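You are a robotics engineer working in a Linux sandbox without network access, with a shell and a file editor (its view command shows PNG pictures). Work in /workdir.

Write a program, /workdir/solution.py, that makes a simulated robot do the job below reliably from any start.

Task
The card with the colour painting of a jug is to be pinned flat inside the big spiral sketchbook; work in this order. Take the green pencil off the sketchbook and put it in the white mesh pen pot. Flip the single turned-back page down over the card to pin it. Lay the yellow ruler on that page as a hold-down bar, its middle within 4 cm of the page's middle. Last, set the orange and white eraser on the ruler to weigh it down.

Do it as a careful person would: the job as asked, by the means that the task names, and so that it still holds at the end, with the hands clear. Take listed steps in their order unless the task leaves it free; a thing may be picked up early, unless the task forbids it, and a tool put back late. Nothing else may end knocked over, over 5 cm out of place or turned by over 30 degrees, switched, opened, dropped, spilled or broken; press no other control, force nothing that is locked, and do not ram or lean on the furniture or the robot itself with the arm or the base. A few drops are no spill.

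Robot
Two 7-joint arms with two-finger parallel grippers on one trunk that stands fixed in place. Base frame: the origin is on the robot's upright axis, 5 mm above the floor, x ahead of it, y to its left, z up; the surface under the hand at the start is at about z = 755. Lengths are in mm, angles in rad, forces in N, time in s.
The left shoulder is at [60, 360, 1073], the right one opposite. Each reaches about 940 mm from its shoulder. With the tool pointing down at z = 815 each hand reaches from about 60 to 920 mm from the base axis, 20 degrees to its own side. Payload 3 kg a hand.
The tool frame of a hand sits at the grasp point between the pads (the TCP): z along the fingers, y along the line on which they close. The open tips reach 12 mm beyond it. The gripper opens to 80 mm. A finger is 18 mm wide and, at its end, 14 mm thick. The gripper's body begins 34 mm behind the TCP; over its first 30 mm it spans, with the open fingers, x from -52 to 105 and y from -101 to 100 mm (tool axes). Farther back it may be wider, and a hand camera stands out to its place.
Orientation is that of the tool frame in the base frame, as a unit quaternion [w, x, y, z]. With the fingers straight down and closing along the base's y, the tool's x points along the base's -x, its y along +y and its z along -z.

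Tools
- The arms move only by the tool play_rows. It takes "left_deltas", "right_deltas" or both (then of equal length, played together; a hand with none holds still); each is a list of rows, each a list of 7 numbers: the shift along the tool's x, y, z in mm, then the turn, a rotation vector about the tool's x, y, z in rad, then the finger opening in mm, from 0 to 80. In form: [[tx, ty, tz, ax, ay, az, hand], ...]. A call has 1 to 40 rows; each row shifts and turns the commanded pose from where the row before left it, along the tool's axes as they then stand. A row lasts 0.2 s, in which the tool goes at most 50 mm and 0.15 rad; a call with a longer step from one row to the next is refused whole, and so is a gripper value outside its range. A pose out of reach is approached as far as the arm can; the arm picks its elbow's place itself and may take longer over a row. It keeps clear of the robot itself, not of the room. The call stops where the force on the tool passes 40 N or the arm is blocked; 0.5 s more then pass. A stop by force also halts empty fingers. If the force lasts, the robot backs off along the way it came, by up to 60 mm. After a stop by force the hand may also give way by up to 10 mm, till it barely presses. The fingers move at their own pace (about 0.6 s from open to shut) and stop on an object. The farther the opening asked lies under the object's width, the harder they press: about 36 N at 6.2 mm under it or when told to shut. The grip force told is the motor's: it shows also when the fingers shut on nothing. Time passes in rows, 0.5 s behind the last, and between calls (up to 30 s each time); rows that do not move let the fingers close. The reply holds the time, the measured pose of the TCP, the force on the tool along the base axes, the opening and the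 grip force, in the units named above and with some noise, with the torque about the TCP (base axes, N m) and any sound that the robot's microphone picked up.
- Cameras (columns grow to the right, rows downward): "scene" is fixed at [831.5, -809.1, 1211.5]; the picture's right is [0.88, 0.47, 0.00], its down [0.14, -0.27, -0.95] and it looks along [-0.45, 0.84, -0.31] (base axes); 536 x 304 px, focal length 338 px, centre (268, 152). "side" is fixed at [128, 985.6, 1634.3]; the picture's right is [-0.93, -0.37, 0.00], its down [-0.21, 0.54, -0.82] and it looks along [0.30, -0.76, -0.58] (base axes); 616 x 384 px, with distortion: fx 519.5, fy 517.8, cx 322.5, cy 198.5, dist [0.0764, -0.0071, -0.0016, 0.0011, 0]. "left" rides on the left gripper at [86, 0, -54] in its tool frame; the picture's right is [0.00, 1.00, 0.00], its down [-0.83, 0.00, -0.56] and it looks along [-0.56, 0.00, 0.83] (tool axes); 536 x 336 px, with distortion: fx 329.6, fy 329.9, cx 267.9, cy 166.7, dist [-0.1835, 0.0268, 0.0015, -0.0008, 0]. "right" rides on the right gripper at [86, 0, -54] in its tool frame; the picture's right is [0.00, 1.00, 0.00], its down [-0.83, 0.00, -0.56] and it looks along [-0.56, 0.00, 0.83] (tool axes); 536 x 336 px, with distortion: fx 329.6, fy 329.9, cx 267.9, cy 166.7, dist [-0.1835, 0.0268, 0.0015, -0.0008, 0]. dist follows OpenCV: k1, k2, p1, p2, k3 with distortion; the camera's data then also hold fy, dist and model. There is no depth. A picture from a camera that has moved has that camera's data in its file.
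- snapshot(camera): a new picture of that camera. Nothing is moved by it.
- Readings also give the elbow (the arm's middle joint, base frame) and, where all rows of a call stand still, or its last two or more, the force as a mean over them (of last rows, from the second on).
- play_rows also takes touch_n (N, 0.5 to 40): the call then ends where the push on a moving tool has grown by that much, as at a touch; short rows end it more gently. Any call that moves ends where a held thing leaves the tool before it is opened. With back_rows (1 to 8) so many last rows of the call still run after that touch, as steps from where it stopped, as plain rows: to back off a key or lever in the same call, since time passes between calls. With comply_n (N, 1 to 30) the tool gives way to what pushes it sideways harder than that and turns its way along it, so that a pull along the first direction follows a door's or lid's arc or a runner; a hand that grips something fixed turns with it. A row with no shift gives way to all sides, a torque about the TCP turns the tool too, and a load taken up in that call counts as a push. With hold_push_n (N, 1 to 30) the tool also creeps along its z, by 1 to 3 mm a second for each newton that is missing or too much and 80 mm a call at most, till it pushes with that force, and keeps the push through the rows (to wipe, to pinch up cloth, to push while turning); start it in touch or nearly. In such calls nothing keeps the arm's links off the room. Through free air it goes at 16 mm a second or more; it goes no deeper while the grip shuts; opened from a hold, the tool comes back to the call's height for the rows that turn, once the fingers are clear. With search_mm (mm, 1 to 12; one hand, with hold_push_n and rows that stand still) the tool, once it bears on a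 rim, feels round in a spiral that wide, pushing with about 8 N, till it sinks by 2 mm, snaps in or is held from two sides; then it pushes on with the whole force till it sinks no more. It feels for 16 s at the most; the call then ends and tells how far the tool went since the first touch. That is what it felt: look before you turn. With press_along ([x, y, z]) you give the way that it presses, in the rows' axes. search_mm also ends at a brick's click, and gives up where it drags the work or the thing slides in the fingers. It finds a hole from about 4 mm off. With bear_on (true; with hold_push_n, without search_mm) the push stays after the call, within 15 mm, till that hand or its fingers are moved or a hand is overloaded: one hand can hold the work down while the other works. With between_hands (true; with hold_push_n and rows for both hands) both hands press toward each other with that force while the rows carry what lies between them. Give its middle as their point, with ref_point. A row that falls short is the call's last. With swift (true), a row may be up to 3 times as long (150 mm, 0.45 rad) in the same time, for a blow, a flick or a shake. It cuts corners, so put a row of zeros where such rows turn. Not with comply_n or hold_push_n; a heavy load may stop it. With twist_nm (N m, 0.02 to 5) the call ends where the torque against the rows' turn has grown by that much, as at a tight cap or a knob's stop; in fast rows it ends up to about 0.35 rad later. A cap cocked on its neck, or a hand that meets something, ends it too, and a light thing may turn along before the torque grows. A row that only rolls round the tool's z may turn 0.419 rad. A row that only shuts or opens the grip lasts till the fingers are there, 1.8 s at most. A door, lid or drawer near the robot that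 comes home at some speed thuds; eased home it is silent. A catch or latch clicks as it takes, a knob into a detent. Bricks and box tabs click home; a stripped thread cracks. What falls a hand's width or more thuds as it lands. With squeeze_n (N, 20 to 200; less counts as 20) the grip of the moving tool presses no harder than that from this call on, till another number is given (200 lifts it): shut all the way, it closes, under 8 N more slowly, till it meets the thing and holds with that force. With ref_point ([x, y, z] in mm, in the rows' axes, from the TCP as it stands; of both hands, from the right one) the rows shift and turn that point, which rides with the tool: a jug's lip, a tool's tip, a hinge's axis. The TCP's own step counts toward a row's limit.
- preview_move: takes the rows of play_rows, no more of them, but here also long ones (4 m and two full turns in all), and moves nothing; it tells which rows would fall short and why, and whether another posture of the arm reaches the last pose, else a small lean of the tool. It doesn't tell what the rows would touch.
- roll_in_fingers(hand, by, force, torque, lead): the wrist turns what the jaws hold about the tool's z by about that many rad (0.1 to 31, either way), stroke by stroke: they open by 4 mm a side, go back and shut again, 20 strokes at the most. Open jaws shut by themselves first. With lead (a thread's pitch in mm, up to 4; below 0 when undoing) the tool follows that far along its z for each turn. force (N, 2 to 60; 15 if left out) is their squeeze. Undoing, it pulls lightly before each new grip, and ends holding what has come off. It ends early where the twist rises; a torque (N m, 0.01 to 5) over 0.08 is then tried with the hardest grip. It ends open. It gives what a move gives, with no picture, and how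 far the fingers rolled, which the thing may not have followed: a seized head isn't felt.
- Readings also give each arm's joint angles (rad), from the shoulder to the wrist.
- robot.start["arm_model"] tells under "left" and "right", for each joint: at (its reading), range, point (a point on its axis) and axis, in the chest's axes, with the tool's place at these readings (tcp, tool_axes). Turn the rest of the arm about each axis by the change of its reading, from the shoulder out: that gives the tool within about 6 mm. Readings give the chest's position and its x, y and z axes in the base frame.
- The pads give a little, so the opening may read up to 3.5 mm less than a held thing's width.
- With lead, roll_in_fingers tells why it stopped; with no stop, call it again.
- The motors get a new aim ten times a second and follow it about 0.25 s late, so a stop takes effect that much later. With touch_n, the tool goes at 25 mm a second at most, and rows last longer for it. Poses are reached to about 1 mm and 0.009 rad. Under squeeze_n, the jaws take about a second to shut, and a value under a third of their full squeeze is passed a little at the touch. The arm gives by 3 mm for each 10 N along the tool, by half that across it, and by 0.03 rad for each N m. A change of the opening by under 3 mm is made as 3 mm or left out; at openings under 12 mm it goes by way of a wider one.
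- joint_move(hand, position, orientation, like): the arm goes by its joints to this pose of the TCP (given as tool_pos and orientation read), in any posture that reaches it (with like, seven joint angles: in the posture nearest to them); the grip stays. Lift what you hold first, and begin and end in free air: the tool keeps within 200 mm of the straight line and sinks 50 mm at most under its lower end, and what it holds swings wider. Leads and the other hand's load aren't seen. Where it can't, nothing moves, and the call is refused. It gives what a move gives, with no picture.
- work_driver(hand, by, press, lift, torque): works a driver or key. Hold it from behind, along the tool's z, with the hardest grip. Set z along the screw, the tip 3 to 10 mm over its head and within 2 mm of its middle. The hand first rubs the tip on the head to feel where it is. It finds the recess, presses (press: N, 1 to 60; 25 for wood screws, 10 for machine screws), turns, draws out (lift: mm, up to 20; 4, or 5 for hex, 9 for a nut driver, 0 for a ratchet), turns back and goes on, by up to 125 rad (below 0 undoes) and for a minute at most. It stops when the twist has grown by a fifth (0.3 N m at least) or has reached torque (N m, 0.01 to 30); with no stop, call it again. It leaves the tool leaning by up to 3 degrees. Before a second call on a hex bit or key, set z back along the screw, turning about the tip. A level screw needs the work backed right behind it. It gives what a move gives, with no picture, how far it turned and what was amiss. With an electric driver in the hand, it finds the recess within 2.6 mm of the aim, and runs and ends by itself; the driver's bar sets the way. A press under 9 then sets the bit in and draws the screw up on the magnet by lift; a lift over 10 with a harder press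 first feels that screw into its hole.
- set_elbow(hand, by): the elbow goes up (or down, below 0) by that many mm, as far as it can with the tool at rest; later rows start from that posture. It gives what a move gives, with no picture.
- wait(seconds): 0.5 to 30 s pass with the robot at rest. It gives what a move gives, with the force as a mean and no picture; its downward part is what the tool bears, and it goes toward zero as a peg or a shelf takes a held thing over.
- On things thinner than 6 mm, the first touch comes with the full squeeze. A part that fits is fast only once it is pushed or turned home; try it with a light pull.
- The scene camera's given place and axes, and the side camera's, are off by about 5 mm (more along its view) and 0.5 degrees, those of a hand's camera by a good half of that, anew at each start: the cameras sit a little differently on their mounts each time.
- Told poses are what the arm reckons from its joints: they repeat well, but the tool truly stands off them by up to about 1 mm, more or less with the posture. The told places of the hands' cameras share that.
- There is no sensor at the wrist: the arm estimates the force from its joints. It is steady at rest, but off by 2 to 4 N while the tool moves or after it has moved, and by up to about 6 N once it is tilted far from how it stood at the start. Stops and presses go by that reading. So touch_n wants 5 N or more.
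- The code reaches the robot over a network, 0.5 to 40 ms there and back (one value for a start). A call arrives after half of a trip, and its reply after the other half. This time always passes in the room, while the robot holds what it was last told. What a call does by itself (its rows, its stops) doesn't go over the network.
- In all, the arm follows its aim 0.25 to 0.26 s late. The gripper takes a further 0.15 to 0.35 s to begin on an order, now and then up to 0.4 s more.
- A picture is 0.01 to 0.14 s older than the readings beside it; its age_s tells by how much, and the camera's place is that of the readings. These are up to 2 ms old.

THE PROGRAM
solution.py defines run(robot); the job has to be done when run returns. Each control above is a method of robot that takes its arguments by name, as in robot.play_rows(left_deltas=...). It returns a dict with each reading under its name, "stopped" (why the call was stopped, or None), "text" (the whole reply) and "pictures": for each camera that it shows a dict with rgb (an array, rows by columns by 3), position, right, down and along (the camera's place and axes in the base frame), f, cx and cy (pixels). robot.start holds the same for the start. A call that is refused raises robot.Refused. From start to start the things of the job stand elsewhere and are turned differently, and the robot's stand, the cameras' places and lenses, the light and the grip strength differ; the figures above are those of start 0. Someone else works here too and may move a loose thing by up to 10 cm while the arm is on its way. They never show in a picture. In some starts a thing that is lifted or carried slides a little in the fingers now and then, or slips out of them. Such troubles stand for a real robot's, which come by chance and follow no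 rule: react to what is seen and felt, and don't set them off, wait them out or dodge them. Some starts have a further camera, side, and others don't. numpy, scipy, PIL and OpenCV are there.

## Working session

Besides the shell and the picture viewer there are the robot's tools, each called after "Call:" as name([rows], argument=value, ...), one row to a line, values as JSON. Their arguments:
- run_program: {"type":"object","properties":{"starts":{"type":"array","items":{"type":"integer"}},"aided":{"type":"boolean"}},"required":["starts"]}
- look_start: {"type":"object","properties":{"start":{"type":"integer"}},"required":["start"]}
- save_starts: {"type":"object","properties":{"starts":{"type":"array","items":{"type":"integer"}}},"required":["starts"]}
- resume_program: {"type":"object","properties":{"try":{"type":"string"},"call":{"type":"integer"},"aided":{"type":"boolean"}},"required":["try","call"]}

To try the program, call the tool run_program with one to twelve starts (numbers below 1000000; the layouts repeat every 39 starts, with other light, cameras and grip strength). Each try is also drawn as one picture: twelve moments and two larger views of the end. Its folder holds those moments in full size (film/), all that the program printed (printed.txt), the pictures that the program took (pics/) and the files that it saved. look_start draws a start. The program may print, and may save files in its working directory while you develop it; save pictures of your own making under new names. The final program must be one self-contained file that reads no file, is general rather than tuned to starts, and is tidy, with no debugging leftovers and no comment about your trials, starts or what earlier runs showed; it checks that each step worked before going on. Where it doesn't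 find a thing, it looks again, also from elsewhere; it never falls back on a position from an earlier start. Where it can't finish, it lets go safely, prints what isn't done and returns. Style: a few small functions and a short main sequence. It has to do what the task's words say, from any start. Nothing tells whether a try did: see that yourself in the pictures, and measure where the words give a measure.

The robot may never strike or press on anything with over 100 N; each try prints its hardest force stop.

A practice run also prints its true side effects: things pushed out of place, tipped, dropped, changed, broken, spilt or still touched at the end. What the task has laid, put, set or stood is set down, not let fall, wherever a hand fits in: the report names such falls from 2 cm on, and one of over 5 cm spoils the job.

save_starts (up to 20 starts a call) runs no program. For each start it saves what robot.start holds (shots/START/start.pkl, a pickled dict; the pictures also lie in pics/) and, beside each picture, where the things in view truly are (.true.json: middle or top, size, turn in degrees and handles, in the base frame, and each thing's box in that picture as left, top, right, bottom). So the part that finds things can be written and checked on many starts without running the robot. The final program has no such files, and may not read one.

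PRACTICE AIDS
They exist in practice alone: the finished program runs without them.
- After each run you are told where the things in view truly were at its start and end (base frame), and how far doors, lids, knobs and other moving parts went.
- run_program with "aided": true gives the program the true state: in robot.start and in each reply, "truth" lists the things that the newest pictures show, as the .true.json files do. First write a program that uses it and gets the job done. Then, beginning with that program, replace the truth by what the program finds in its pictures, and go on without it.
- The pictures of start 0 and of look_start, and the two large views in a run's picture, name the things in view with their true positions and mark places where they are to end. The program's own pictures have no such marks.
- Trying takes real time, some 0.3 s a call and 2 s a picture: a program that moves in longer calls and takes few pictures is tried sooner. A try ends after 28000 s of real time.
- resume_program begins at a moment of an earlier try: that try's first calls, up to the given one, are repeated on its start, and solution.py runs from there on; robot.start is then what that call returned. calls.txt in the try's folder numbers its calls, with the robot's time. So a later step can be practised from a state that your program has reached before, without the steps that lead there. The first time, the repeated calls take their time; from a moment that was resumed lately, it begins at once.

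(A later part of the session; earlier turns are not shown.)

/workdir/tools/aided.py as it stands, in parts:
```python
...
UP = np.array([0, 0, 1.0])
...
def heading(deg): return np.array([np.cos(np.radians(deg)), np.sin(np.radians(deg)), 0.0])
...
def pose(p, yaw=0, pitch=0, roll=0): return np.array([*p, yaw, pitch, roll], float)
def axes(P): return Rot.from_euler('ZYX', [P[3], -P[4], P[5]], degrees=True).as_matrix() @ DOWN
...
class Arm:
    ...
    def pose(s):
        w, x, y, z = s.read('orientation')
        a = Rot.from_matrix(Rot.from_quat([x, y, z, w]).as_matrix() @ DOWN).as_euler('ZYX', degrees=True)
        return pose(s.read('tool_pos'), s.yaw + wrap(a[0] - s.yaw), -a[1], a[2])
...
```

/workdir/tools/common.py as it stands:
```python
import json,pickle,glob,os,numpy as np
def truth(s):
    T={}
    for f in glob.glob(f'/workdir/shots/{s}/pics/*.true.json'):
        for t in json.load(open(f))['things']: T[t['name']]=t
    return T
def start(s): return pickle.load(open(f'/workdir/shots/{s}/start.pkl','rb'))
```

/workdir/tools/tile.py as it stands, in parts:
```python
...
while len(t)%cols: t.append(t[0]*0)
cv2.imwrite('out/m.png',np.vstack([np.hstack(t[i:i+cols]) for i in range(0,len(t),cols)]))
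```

Call:
run_program(starts=[0], aided=true)

```text
start 0: the program ran to its end; ended at 110 s after 99 calls; force stops 0; side effects: none; picture: runs/004_start0/film.png
truly, at the start (base frame, mm): pencil middle [455.0, 60.0, 772.0], turned 85.0 degrees; pen pot middle [748.0, 224.0, 804.0], turned 3.0 degrees; top sketchbook page middle [516.0, -175.0, 817.0], turned to 151.7 degrees (shut 0.0, open 178.0); ruler middle [341.0, -243.0, 757.0], turned 84.0 degrees; spiral sketchbook middle [534.0, 38.0, 765.0], turned 85.0 degrees; eraser middle [409.0, 278.0, 761.0], turned -40.0 degrees; rinse cup middle [616.0, -244.0, 793.0], turned 85.0 degrees; used olive paint pan middle [732.0, -228.0, 770.0], turned -95.0 degrees; used sepia paint pan middle [731.0, -247.0, 770.0], turned -95.0 degrees; used umber paint pan middle [734.0, -210.0, 770.0], turned -95.0 degrees; used slate paint pan middle [729.0, -265.0, 770.0], turned -95.0 degrees; used sap green paint pan middle [736.0, -191.0, 770.0], turned -95.0 degrees; used black paint pan middle [728.0, -284.0, 770.0], turned -95.0 degrees; used sienna paint pan middle [737.0, -173.0, 770.0], turned -95.0 degrees; used turquoise paint pan middle [753.0, -230.0, 770.0], turned -95.0 degrees; used mint green paint pan middle [752.0, -248.0, 770.0], turned -95.0 degrees
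truly, at the end (base frame, mm): pencil middle [762.0, 218.0, 830.0], turned 164.0 degrees; pen pot middle [748.0, 224.0, 804.0], turned 3.0 degrees; top sketchbook page middle [534.0, 43.0, 769.0], turned to 0.4 degrees (shut 0.0, open 178.0); ruler middle [369.0, -326.0, 757.0], turned 84.0 degrees; spiral sketchbook middle [534.0, 38.0, 765.0], turned 85.0 degrees; eraser middle [372.0, -328.0, 764.0], turned -4.0 degrees
truly, parts that move: top sketchbook page turns from 0 (shut) to 178 (open) degrees: 151.7 at the start, 0.4 to 151.7 on the way, 0.4 at the end; water mister trigger turns from 0 (shut) to 20 (open) degrees: -0 at the start, -0 to -0 on the way, -0 at the end
.4, -0.1, 0.1] F [-1.0, 3.8, 0.4] w 46.0 0.0 q [0.6, -0.4, -0.4, 2.8, -0.3, 0.7, -0.3] el 1393  
l t 87.9 aim [409.0, 278.0, 831.0, -40.0, 0.0, 0.0] err [-0.9, -0.8, -0.4, -0.2, -0.0, -0.3] F [1.1, 3.1, -1.4] w 46.0 0.0 q [0.7, 0.0, -0.5, 2.9, 0.1, 0.3, -0.5] el 1387  
l t 89.6 aim [409.0, 278.0, 769.5, -40.0, 0.0, 0.0] err [0.6, 0.3, 0.1, -0.1, 0.3, 0.2] F [1.8, 1.5, -1.2] w 46.0 0.1 q [0.5, 0.3, -0.2, 2.8, 0.6, 0.1, -0.9] el 1352  
l t 90.9 aim [409.0, 278.0, 769.5, -40.0, 0.0, 0.0] err [-0.2, 0.0, 0.1, -0.1, 0.1, -0.2] F [1.9, 1.9, -0.1] w 21.1 36.5 q [0.5, 0.3, -0.2, 2.8, 0.6, 0.1, -0.9] el 1353  
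l t 92.5 aim [409.0, 278.0, 959.5, -40.0, 0.0, 0.0] err [0.1, -1.0, -0.5, 0.3, -0.3, 0.1] F [0.9, 4.2, -1.3] w 21.1 36.3 q [0.7, -0.5, -0.5, 2.8, -0.3, 0.8, -0.2] el 1388  
     TRUE eraser {'centre': [409.0, 277.0, 951.0], 'yaw': -40.0, 'tilt': 1, 'foot_top_z': [944.0, 957.0]}
l t 96.2 aim [369.0, -326.0, 866.5, -5.0, 0.0, 0.0] err [1.7, 38.8, 94.0, -2.5, -0.0, 0.0] F [0.0, 1.0, -1.3] w 21.1 36.4 q [1.2, 0.6, -0.1, 1.4, 0.1, 1.1, 1.0] el 1279  
l t 98.2 aim [369.0, -326.0, 792.5, -5.0, 0.0, 0.0] err [0.3, 0.3, 0.1, -0.0, 0.2, -0.2] F [1.8, 1.4, -0.6] w 21.1 35.8 q [1.2, 1.0, -0.1, 1.2, 0.1, 0.9, 1.0] el 1172  
l t 101.0 aim [369.0, -326.0, 782.5, -5.0, 0.0, 0.0] err [0.3, 0.4, 0.6, -0.0, -0.2, 0.3] F [1.3, 2.2, -1.3] w 21.1 35.7 q [1.2, 1.0, -0.1, 1.2, 0.1, 0.9, 1.0] el 1164  
   touched at -3.3999999999999773
l t 101.7 aim [369.0, -326.0, 783.7, -5.0, 0.0, 0.0] err [0.3, 0.4, -0.4, -0.0, 0.1, -0.2] F [1.5, 3.4, -1.4] w 21.1 36.3 q [1.2, 1.0, -0.1, 1.2, 0.1, 0.9, 1.0] el 1166  
l t 102.5 aim [369.0, -326.0, 783.7, -5.0, 0.0, 0.0] err [-0.7, -0.3, 0.3, -0.0, 0.1, -0.2] F [0.6, 3.7, -1.6] w 21.1 36.0 q [1.2, 1.0, -0.1, 1.2, 0.1, 0.9, 1.0] el 1167  
l t 103.7 aim [369.0, -326.0, 783.7, -5.0, 0.0, 0.0] err [0.3, 0.1, -0.4, 0.4, -0.1, 0.3] F [0.4, 4.1, -2.0] w 46.1 0.1 q [1.2, 1.0, -0.1, 1.2, 0.1, 0.9, 1.0] el 1164  
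l t 107.4 aim [494.2, 43.1, 1092.0, 0.0, -20.0, 0.0] err [2.5, 0.1, 0.4, -0.2, 0.1, -0.3] F [-1.7, 2.8, -1.3] w 46.1 0.0 q [0.8, 0.1, -0.2, 1.8, 0.2, 1.5, 0.5] el 1374  
     TRUE eraser {'centre': [372.0, -328.0, 764.0], 'yaw': -4.0, 'tilt': 0, 'foot_top_z': [758.0, 770.0]}
     TRUE ruler {'centre': [369.0, -326.0, 757.0], 'yaw': 84.0, 'tilt': 0, 'foot_top_z': [755.0, 758.0]}
l t 110.0 aim [400.0, 420.0, 1180.0, 0.0, -12.0, 0.0] err [-0.1, -0.9, 1.2, -0.2, -0.1, -0.0] F [0.8, 3.3, -1.8] w 46.1 0.0 q [0.5, -0.6, -0.5, 2.3, -0.3, 1.7, 0.1] el 1370
```

```bash
cd /workdir; sed 's/\.0\b//g; s/, / /g' runs/004_start0/printed.txt | head -88 | cut -c1-230
```

```text
l t 1.4 aim [440 300 1210 0 -12 0] err [0.2 0.2 0 0.1 0.2 0] F [0.4 5.1 -0.5] w 80 0.1 q [0 -0.4 0.1 2.1 0.1 1.7 0.1] el 1395  
r t 3.1 aim [420 -150 1180 0 -20 0] err [-0.6 -0.4 -0.7 -0.2 0.1 -0] F [-0.2 -1.4 -0.1] w 80 0 q [0.3 -0.3 0.2 2 0.2 1.7 0.4] el 1399  
l t 6.7 aim [455.6 66.6 914.8 -95 -15 0] err [-1.2 -0.6 0.1 -0.2 0 -0.2] F [-1 2.8 -0.5] w 26.1 0.1 q [0.4 0.2 0.3 2.3 -0.3 0.9 -0.7] el 1373  
l t 8.5 aim [450.2 4.8 787.9 -95 -15 0] err [-0.6 0.8 -0.4 -0.2 -0.1 -0.4] F [-0.9 2.2 -0.4] w 26.1 0.1 q [0.5 0.5 0.3 2.1 -0.5 0.7 -0.5] el 1305  
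l t 11.1 aim [450.2 4.8 777.9 -95 -15 0] err [0.2 0 3.9 0 0.1 0.3] F [0.7 4.4 -0.1] w 26.1 0 q [0.5 0.5 0.3 2.1 -0.5 0.7 -0.5] el 1301 stopped in row 10 (left hand): the force on the tool changed by as much as was asked; the comma
   touched at -0.12048132139159407
l t 11.8 aim [450.2 4.8 782.4 -95 -15 0] err [0.1 0 -0.6 0 0.1 0.3] F [0.6 4.2 -0.5] w 26.1 0.1 q [0.5 0.5 0.3 2.1 -0.5 0.7 -0.5] el 1301  
l t 12.6 aim [450.2 4.8 782.4 -95 -15 0] err [0.4 0.5 0.9 0.4 -0.4 -0] F [-0.7 4.1 -1.2] w 26.1 0.1 q [0.5 0.5 0.3 2.1 -0.5 0.7 -0.5] el 1302  
l t 13.8 aim [450.2 4.8 782.4 -95 -15 0] err [-0.3 -0.3 -0.4 -0.5 0.3 -0.3] F [-0.4 3.8 -0.3] w 5.9 36.4 q [0.5 0.5 0.3 2.1 -0.5 0.7 -0.5] el 1301  
     TRUE pencil {'centre': [455 60 772] 'yaw': 84 'tilt': 0 'foot_top_z': [768 775]}
l t 15 aim [450.2 4.8 882.4 -95 -15 0] err [-0.8 0.3 0.2 0.1 -0.1 0] F [0.9 1.4 -0.8] w 5.9 36 q [0.5 0.3 0.3 2.2 -0.4 0.9 -0.6] el 1348  
     TRUE pencil {'centre': [455 61 873] 'yaw': 85 'tilt': 1 'foot_top_z': [868 877]}
   preview left [769. 220. 897. -11.  55.   0.] every row is in reach
r t 16.2 aim [667.3 -59.8 1112.4 74.1 22.1 0] err [-209.8 -76.9 56.8 -63.3 -36 0] F [-0.7 -0.2 0.2] w 80 0 q [0.3 -0.2 0.2 2 0.1 1.6 0.3] el 1398  
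l t 17 aim [790.8 215.5 1016.4 -11.2 55 0] err [-341.2 -210.6 -134 -83.7 -70.1 0.1] F [0.4 2.4 -0.4] w 5.4 35.7 q [0.5 0.3 0.3 2.2 -0.4 0.9 -0.6] el 1348  
l t 22.1 aim [790.8 215.5 1016.4 -11.2 55 0] err [-0.4 1.1 0.3 0.3 0 -0.1] F [-0.8 1.4 -0.3] w 5.4 36.3 q [0 0.5 0.3 1.9 0.6 -0.3 -0.7] el 1310  
     TRUE pencil {'centre': [782 218 961] 'yaw': 168 'tilt': 71 'foot_top_z': [879 1043]}
     TRUE pen pot {'centre': [748 224 804] 'yaw': 3 'tilt': 0 'foot_top_z': [755 853]}
l t 24.6 aim [769.2 219.8 897.4 -11.2 55 0] err [0 0.3 0.3 0.3 0 -0.1] F [1.2 3.4 0.1] w 5.4 35.7 q [-0.1 0.8 0.5 2 0.4 -0.6 -0.6] el 1249  
     TRUE pencil {'centre': [761 222 842] 'yaw': 168 'tilt': 71 'foot_top_z': [759 924]}
     TRUE pen pot {'centre': [748 224 804] 'yaw': 3 'tilt': 0 'foot_top_z': [755 853]}
l t 25.9 aim [769.2 219.8 897.4 -11.2 55 0] err [0 0.4 0.2 0.3 0 -0.1] F [1.2 3.5 0.2] w 40.4 0.1 q [-0.1 0.8 0.5 2 0.4 -0.6 -0.6] el 1249  
     TRUE pencil {'centre': [762 218 830] 'yaw': 164 'tilt': 55 'foot_top_z': [758 903]}
l t 29.4 aim [650.3 243.3 1053.8 -11.2 0 0] err [-0.5 -0.9 -0.3 -0.4 -0 0.5] F [-0.8 3.1 -2] w 40.4 0.1 q [0.5 0.2 -0.3 1.9 0.1 1.1 -0] el 1369  
     TRUE pencil {'centre': [762 218 830] 'yaw': 164 'tilt': 55 'foot_top_z': [758 903]}
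     TRUE pen pot {'centre': [748 224 804] 'yaw': 3 'tilt': 0 'foot_top_z': [755 853]}
l t 31.9 aim [400 420 1180 0 -12 0] err [-0.1 -0.4 -0.3 0.2 0.3 -0.1] F [1.8 2.4 0.6] w 40.4 0.1 q [0.4 -0.6 -0.4 2.3 -0.2 1.6 0.1] el 1376  
r t 33 aim [464.1 -131.8 1150.1 0 -20 0] err [0.2 0.2 0.2 0.1 0.1 -0.3] F [-1.1 -1.6 -1.4] w 80 0.2 q [0.3 -0.1 0.2 1.9 0.2 1.6 0.4] el 1395  
   preview left [430. 161. 789.  -5.   0. -22.] left hand would fall short: row 4 5 6 7 8 9 10 11 12 13 14 15 (row 4: the arm would meet the other arm; short by 48 mm and 0.035 rad; another posture of the arm reaches the last pose
   preview right [430. 161. 789.  -5.   0. -22.] every row is in reach
r t 35.8 aim [405.9 -286.4 925.2 -5 0 28] err [0.2 0.5 -1.5 0.1 -0.2 0.3] F [0.9 -0.7 0.8] w 44 0 q [0.3 -0.3 -0.2 2.9 0.8 0.6 -0.5] el 1398  
r t 37.4 aim [408.7 -253.6 863.4 -5 0 28] err [-0.4 0.5 0.5 -0.3 0.4 0.1] F [-0.4 -1.7 1.7] w 44 0.1 q [0.4 -0.1 -0.2 2.8 1.1 0.5 -0.7] el 1394  
     TRUE top sketchbook page {'centre': [516 -175 817] 'now': 151.7}
r t 39.8 aim [414.2 -158.5 958.9 -5 0 14.5] err [1 -0.5 -0 0.2 -0 0.2] F [-0.4 -1.4 -1.4] w 44 0 q [0.4 -0.3 0.1 2.7 0.5 0.6 0.2] el 1399  
     TRUE top sketchbook page {'centre': [520 -134 863] 'now': 120.6}
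r t 42 aim [418.5 -42.8 986.4 -5 0 -2.9] err [-0.4 0.9 -0.2 -0 0 -0.3] F [-1 -1.5 -0.2] w 44 0.1 q [0.3 -0.1 0.4 2.4 -0 0.9 0.8] el 1394  
     TRUE top sketchbook page {'centre': [525 -74 881] 'now': 89.1}
r t 44.5 aim [423.6 82.8 921.6 -5 0 -17.2] err [-0.6 0.2 0 -0.1 -0.2 0.4] F [-0.8 -0.4 0.3] w 44 0.1 q [0.5 0.4 0.4 1.9 -0.4 1.1 1.2] el 1330  
     TRUE top sketchbook page {'centre': [532 12 845] 'now': 42}
r t 47.1 aim [428.7 147.3 789.4 -5 0 -22] err [-0.6 -0.3 0 0.1 0 -0.1] F [-0.3 1.3 0.8] w 44.1 0.3 q [0.7 0.8 0.3 1.5 -0.5 1.2 1.3] el 1223  
     TRUE top sketchbook page {'centre': [534 43 774] 'now': 3}
r t 48.5 aim [430 161.2 789.4 -5 0 -22] err [0.2 -0.5 -0.3 0.1 0 -0.1] F [-1.1 -1.5 -1.1] w 44 0.1 q [0.7 0.9 0.3 1.5 -0.5 1.2 1.3] el 1212  {'heard': 'thud'}
     TRUE top sketchbook page {'centre': [534 43 769] 'now': 0.4}
r t 50.3 aim [424.7 101.4 989.4 -5 0 -22] err [-0.1 -0.4 -0.3 0.2 -0 0.1] F [-0.4 -0.1 -1.2] w 44 0.1 q [0.6 0.4 0.4 1.7 -0.3 1.4 1.2] el 1330  
     TRUE spiral sketchbook {'centre': [534 38 765] 'yaw': 85 'tilt': 0 'foot_top_z': [755 774]}
r t 52.4 aim [494.2 43.1 1092 0 -20 0] err [1.1 -0.8 -0.1 -0.2 -0 0.2] F [-0.8 -0.4 -1.5] w 80 0.1 q [0.3 0.3 0.4 1.6 0.1 1.5 0.7] el 1350  
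     TRUE top sketchbook page {'centre': [534 43 769] 'now': 0.4}
r t 55.4 aim [400 -380 1200 0 -20 0] err [0.3 0 0.9 0 -0 0] F [-0.4 1.1 -0.3] w 80 0 q [-0.1 -0.4 0 2.2 -0 1.8 -0.1] el 1393  
r t 58.6 aim [338.8 -263.7 1046.8 84 -25 0] err [-0.3 -0.2 -0.8 0.4 -0 0.4] F [0.2 -0.1 -0.3] w 60 0.2 q [0.4 -0.6 0.2 2.7 -0.3 1.3 -0.9] el 1376  
r t 60.3 aim [341 -243 867 84 0 0] err [1.8 -0.2 -0.1 0.2 0 -0.2] F [0.4 -0.1 -0.6] w 60 0.1 q [0.4 -0.3 -0.1 3 -0 0.4 -1] el 1400  
r t 61.7 aim [341 -243 773 84 0 0] err [-0.9 1.1 0.2 -0 0 -0.2] F [-0.9 -0.2 0] w 60 0 q [0.4 0.2 0 3 0.1 -0 -1.1] el 1366  
r t 63.3 aim [341 -243 763 84 0 0] err [-0.4 -0.1 7.5 -0 0 -0.2] F [-1.2 0.3 -0.3] w 60 0.1 q [0.4 0.2 0 3 0.1 -0 -1.1] el 1364 stopped in row 5 (right hand): the force on the tool changed by as much as was asked; the commanded po
   touched at 3.5
r t 64 aim [341 -243 771.1 84 0 0] err [-0.3 -0.2 -0.6 -0 0 -0.2] F [-1.2 0.3 -0.5] w 60 0 q [0.4 0.2 0 3 0.1 -0 -1.1] el 1364  
r t 64.8 aim [341 -243 771.1 84 0 0] err [0.5 0.3 0.4 -0 0 -0.2] F [-1.3 0.2 -1.1] w 60 0.1 q [0.4 0.2 0 3 0.1 -0 -1.1] el 1365  
r t 66.1 aim [341 -243 771.1 84 0 0] err [-0.2 0.1 0.3 -0.3 -0.2 0.2] F [-0.8 0.5 -1] w 0 27.3 q [0.4 0.2 0 3 0.1 -0 -1.1] el 1365  
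r t 67.2 aim [341 -243 881.1 84 0 0] err [-0.3 -0.6 -0.4 0.2 0.4 0.3] F [0.1 -0.8 -1.2] w 0 27.4 q [0.4 -0.3 -0 3 -0 0.4 -1.1] el 1399  
     TRUE ruler {'centre': [369 -326 757] 'yaw': 84 'tilt': 0 'foot_top_z': [755 758]}
r t 70.4 aim [535.1 43.1 881.1 -5 0 0] err [2 0.2 -0.3 -0.6 -0.1 -0.5] F [-0.1 -1 -0.7] w 0 27.3 q [0.6 0.5 0.1 1.9 -0 0.7 0.8] el 1316  
     TRUE ruler {'centre': [369 -326 757] 'yaw': 84 'tilt': 0 'foot_top_z': [755 758]}
r t 71.8 aim [535.1 43.1 791.1 -5 0 0] err [-0.2 0 0.1 0.1 0.1 0.5] F [-1.5 -0.2 0.8] w 0 27.1 q [0.6 0.6 0.1 1.9 -0.1 0.6 0.8] el 1275  
r t 74.6 aim [535.1 43.1 781.1 -5 0 0] err [-0.6 -0.5 0.2 0.1 -0.1 -0.3] F [-0.3 -0.1 2.4] w 0 27 q [0.7 0.7 0.1 1.9 -0.1 0.6 0.8] el 1269  
   touched at -3.800000000000068
r t 75.3 aim [535.1 43.1 781.9 -5 0 0] err [0.4 -0.1 -0.5 0.2 0.5 0] F [-0.3 -0.3 1.4] w 0 27.1 q [0.7 0.7 0 1.9 -0.1 0.6 0.8] el 1270  
r t 76 aim [535.1 43.1 781.9 -5 0 0] err [-0.8 -0.1 -0.5 0.1 -0.4 0.2] F [-0.1 0.3 1.7] w 0 26.8 q [0.6 0.7 0.1 1.9 -0.1 0.6 0.8] el 1270  
r t 77.3 aim [535.1 43.1 781.9 -5 0 0] err [0.2 0.5 0.4 0.2 -0.1 -0.3] F [-0.2 0.2 1.3] w 54.6 0 q [0.7 0.7 0.1 1.9 -0.1 0.6 0.8] el 1269  
r t 79.7 aim [494.2 43.1 1092 0 -20 0] err [-0.4 -2.1 0.5 -0.1 0.3 0.3] F [-0.6 -0.1 -1] w 54.6 0.1 q [0.5 0.3 0.2 1.6 0.2 1.5 0.7] el 1353  
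     TRUE ruler {'centre': [369 -326 757] 'yaw': 84 'tilt': 0 'foot_top_z': [755 758]}
r t 83.4 aim [400 -420 1180 0 -12 0] err [0.9 1.8 -0.6 0.1 -0.3 0.1] F [0.2 0 -1.5] w 54.6 0.1 q [0.2 -0.6 -0.3 2.3 -0.1 1.6 -0] el 1383  
l t 84.4 aim [420 380 1200 0 -15 0] err [-0.8 0.6 0 -0.1 -0.2 -0] F [0.3 3.9 -1.7] w 80 0 q [0.4 -0.5 -0.4 2.2 -0.1 1.7 0.1] el 1388  
l t 86.5 aim [409 278 951 -40 0 0] err [0.8 0.6 0.1 0.4 -0.1 0.1] F [-1 3.8 0.4] w 46 0 q [0.6 -0.4 -0.4 2.8 -0.3 0.7 -0.3] el 1393  
l t 87.9 aim [409 278 831 -40 0 0] err [-0.9 -0.8 -0.4 -0.2 -0 -0.3] F [1.1 3.1 -1.4] w 46 0 q [0.7 0 -0.5 2.9 0.1 0.3 -0.5] el 1387  
l t 89.6 aim [409 278 769.5 -40 0 0] err [0.6 0.3 0.1 -0.1 0.3 0.2] F [1.8 1.5 -1.2] w 46 0.1 q [0.5 0.3 -0.2 2.8 0.6 0.1 -0.9] el 1352  
l t 90.9 aim [409 278 769.5 -40 0 0] err [-0.2 0 0.1 -0.1 0.1 -0.2] F [1.9 1.9 -0.1] w 21.1 36.5 q [0.5 0.3 -0.2 2.8 0.6 0.1 -0.9] el 1353  
l t 92.5 aim [409 278 959.5 -40 0 0] err [0.1 -1 -0.5 0.3 -0.3 0.1] F [0.9 4.2 -1.3] w 21.1 36.3 q [0.7 -0.5 -0.5 2.8 -0.3 0.8 -0.2] el 1388  
     TRUE eraser {'centre': [409 277 951] 'yaw': -40 'tilt': 1 'foot_top_z': [944 957]}
l t 96.2 aim [369 -326 866.5 -5 0 0] err [1.7 38.8 94 -2.5 -0 0] F [0 1 -1.3] w 21.1 36.4 q [1.2 0.6 -0.1 1.4 0.1 1.1 1] el 1279  
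l t 98.2 aim [369 -326 792.5 -5 0 0] err [0.3 0.3 0.1 -0 0.2 -0.2] F [1.8 1.4 -0.6] w 21.1 35.8 q [1.2 1 -0.1 1.2 0.1 0.9 1] el 1172  
l t 101 aim [369 -326 782.5 -5 0 0] err [0.3 0.4 0.6 -0 -0.2 0.3] F [1.3 2.2 -1.3] w 21.1 35.7 q [1.2 1 -0.1 1.2 0.1 0.9 1] el 1164  
   touched at -3.3999999999999773
l t 101.7 aim [369 -326 783.7 -5 0 0] err [0.3 0.4 -0.4 -0 0.1 -0.2] F [1.5 3.4 -1.4] w 21.1 36.3 q [1.2 1 -0.1 1.2 0.1 0.9 1] el 1166  
l t 102.5 aim [369 -326 783.7 -5 0 0] err [-0.7 -0.3 0.3 -0 0.1 -0.2] F [0.6 3.7 -1.6] w 21.1 36 q [1.2 1 -0.1 1.2 0.1 0.9 1] el 1167  
l t 103.7 aim [369 -326 783.7 -5 0 0] err [0.3 0.1 -0.4 0.4 -0.1 0.3] F [0.4 4.1 -2] w 46.1 0.1 q [1.2 1 -0.1 1.2 0.1 0.9 1] el 1164  
l t 107.4 aim [494.2 43.1 1092 0 -20 0] err [2.5 0.1 0.4 -0.2 0.1 -0.3] F [-1.7 2.8 -1.3] w 46.1 0 q [0.8 0.1 -0.2 1.8 0.2 1.5 0.5] el 1374  
     TRUE eraser {'centre': [372 -328 764] 'yaw': -4 'tilt': 0 'foot_top_z': [758 770]}
     TRUE ruler {'centre': [369 -326 757] 'yaw': 84 'tilt': 0 'foot_top_z': [755 758]}
l t 110 aim [400 420 1180 0 -12 0] err [-0.1 -0.9 1.2 -0.2 -0.1 -0] F [0.8 3.3 -1.8] w 46.1 0 q [0.5 -0.6 -0.5 2.3 -0.3 1.7 0.1] el 1370  
```

View /workdir/runs/004_start0/film.png

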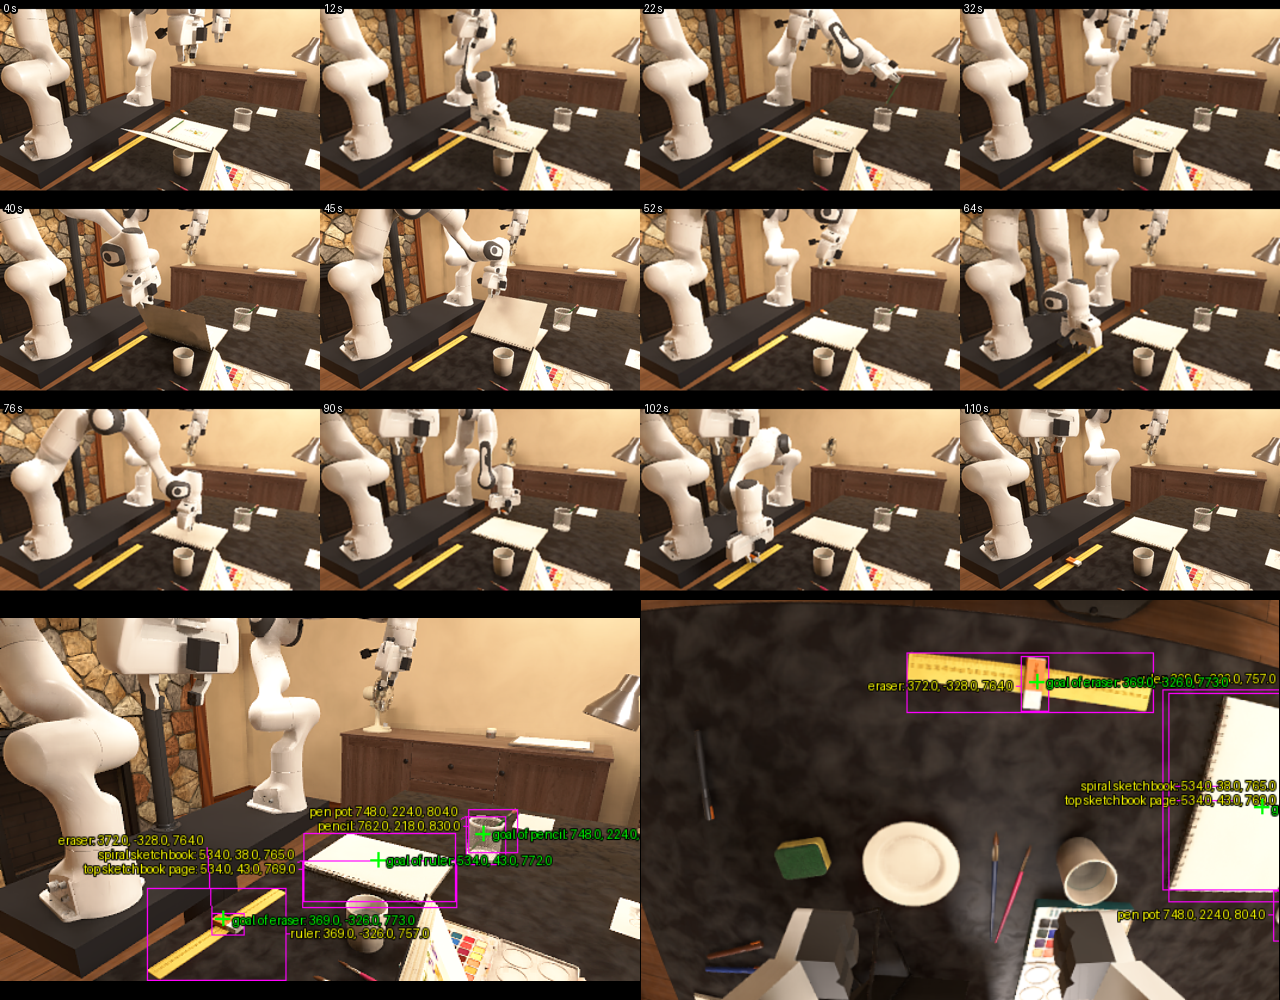

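```bash
cd /workdir; grep -o "stopped in row 5.*" runs/004_start0/printed.txt; cat > tools/kin.py <<'E'
import sys; sys.path.insert(0,'tools')
from common import *
from scipy.spatial.transform import Rotation as Rot
from scipy.optimize import least_squares
from aided import axes,pose,placing,heading,UP
M=start(0)['arm_model']; CH=np.array([0,0,1073.])
def rod(a,t):
    K=np.array([[0,-a[2],a[1]],[a[2],0,-a[0]],[-a[1],a[0],0]]); return np.eye(3)+np.sin(t)*K+(1-np.cos(t))*K@K
def fk(side,q):
    m=M[side]; R=np.eye(3); t=np.zeros(3); pts=[]
    for a,p,q0,qi in zip(m['axis'],m['point'],m['at'],q):
        p=np.array(p); pts.append(R@p+t+CH); r=rod(np.array(a)/np.linalg.norm(a),qi-q0)
        t=R@(p-r@p)+t; R=R@r
    return R@np.array(m['tcp'])+t+CH, R@np.array(m['tool_axes']).T, pts
def ik(side,P,q0=None):
    m=M[side]; rg=np.array(m['range']); q0=np.array([0,0.3,0,2.2,0,0.7,-0.3]) if q0 is None else q0; A=axes(P)
    def f(q):
        p,R,_=fk(side,q); E=R@A.T
        mar=np.minimum(q-rg[:,0],rg[:,1]-q)
        return np.r_[p-P[:3],300*Rot.from_matrix(E).as_rotvec(),3*np.maximum(0,0.4-mar),0.3*q[2]]
    r=least_squares(f,q0,bounds=(rg[:,0],rg[:,1]),max_nfev=40)
    q=r.x; mar=np.minimum(q-rg[:,0],rg[:,1]-q)
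    return q,np.linalg.norm(r.fun[:6]),mar
if __name__=='__main__':
  for pitch in (45,55):
    print('pitch',pitch)
    for d in (330,380,450,550,650,750,830,900):
        row=[]
        for h in (-110,-90,-70,-50,-30,0,30,60):
            P=pose(np.array([60+d,360,893])+22*heading(h),h,pitch)
            q,e,mar=ik('left',P)
            row.append(f'{h}:'+(f'{mar.min():.2f}j{mar.argmin()+1}/{q[2]:+.1f}' if e<2 else '    --     '))
        print(d,' '.join(row))
E
python3 tools/kin.py; cat > tools/snaps.py <<'E'
import sys,cv2,numpy as np,os,pickle,glob
cols=int(sys.argv[1]); sc=float(sys.argv[2]); t=[]
for f in sys.argv[3:]:
    im=pickle.load(open(f,'rb'))['pic']['rgb'][:,:,::-1].copy(); k=min(536/im.shape[1],336/im.shape[0])*sc
    im=cv2.resize(im,None,fx=k,fy=k,interpolation=cv2.INTER_CUBIC if k>1 else cv2.INTER_AREA)
    o=np.zeros((int(336*sc)+1,int(536*sc)+1,3),np.uint8); o[:im.shape[0],:im.shape[1]]=im
    cv2.putText(o,f.split('start')[-1][:-4].replace('/snap',' '),(3,13),0,0.45,(0,255,0)); t.append(o)
while len(t)%cols: t.append(t[0]*0)
cv2.imwrite('out/m.png',np.vstack([np.hstack(t[i:i+cols]) for i in range(0,len(t),cols)]))
E
python3 tools/snaps.py 3 0.9 runs/004_start0/snap*{pencilgrip,left_overpot,scene_inpot,left_potted,edge,entry,rulernear,rulerdown,erasernear,eraserheld,_shut,_book}.pkl
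```

```text
stopped in row 5 (right hand): the force on the tool changed by as much as was asked; the commanded pose now lies on the row's line, as far along as the tool got {'stopped in row 5 (right hand)': "the force on the tool changed by as much as was asked; the commanded pose now lies on the row's line, as far along as the tool got"}
pitch 45
330 -110:0.35j4/+0.0 -90:0.25j4/+0.2 -70:0.15j4/-0.1 -50:0.09j4/-0.4 -30:0.16j4/-0.8 0:    --      30:    --      60:0.19j6/+2.1
380 -110:0.51j4/-0.0 -90:0.39j4/+0.0 -70:0.30j4/+0.1 -50:0.24j4/-0.2 -30:0.26j4/-0.3 0:    --      30:0.01j4/+1.8 60:0.13j6/+2.2
450 -110:0.73j4/+0.0 -90:0.61j4/+0.0 -70:0.50j4/+0.0 -50:0.45j4/+0.0 -30:0.46j4/+0.0 0:    --      30:0.12j6/-1.0 60:0.41j4/-1.3
550 -110:1.08j4/+0.2 -90:0.93j4/+0.1 -70:0.82j4/+0.0 -50:0.75j4/+0.0 -30:0.76j4/+0.0 0:0.02j6/+0.0 30:0.27j6/-1.0 60:0.59j7/-1.2
650 -110:0.93j2/+0.5 -90:1.07j2/+0.4 -70:1.16j4/+0.2 -50:1.08j4/+0.0 -30:0.87j6/+0.1 0:0.19j6/-0.0 30:0.43j6/-0.8 60:0.51j7/-1.0
750 -110:0.42j4/+0.2 -90:0.74j2/+0.4 -70:0.90j2/+0.3 -50:0.98j2/+0.1 -30:0.89j6/+0.1 0:0.40j6/+0.0 30:0.64j6/-0.6 60:0.53j7/-0.7
830 -110:    --      -90:    --      -70:0.52j2/+0.1 -50:0.71j2/+0.1 -30:0.75j2/+0.1 0:0.60j6/+0.0 30:0.73j2/-0.3 60:0.54j7/-0.4
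900 -110:    --      -90:    --      -70:    --      -50:    --      -30:    --      0:0.28j2/-0.0 30:    --      60:    --     
pitch 55
330 -110:0.43j4/-0.0 -90:0.30j4/+0.0 -70:0.17j4/-0.0 -50:0.08j4/-0.4 -30:0.08j4/-0.8 0:    --      30:    --      60:0.13j6/+2.2
380 -110:0.58j4/-0.0 -90:0.44j4/-0.0 -70:0.32j4/+0.0 -50:0.23j4/-0.1 -30:0.20j4/-0.4 0:    --      30:    --      60:0.12j6/-0.9
450 -110:0.80j4/-0.0 -90:0.65j4/+0.0 -70:0.52j4/+0.0 -50:0.43j4/+0.0 -30:0.41j4/+0.0 0:    --      30:    --      60:0.10j6/-0.9
550 -110:1.16j4/+0.2 -90:0.98j4/+0.0 -70:0.83j4/+0.0 -50:0.73j4/+0.0 -30:0.69j5/+0.4 0:    --      30:0.11j6/-1.1 60:0.59j2/-1.2
650 -110:0.86j2/+0.4 -90:1.04j2/+0.2 -70:1.13j2/+0.4 -50:1.07j4/+0.1 -30:0.88j5/+0.3 0:    --      30:0.26j6/-1.0 60:0.40j7/-1.1
750 -110:    --      -90:0.71j2/+0.2 -70:0.87j2/+0.3 -50:0.97j2/+0.2 -30:0.91j6/+0.2 0:0.15j6/-0.0 30:0.46j6/-0.9 60:0.39j7/-0.9
830 -110:    --      -90:    --      -70:0.51j2/+0.2 -50:0.71j2/+0.1 -30:0.75j2/+0.1 0:0.36j6/+0.0 30:0.61j2/-0.7 60:0.42j7/-0.6
900 -110:    --      -90:    --      -70:    --      -50:    --      -30:0.27j2/+0.5 0:0.35j2/-0.0 30:0.27j2/-0.5 60:    --     
```

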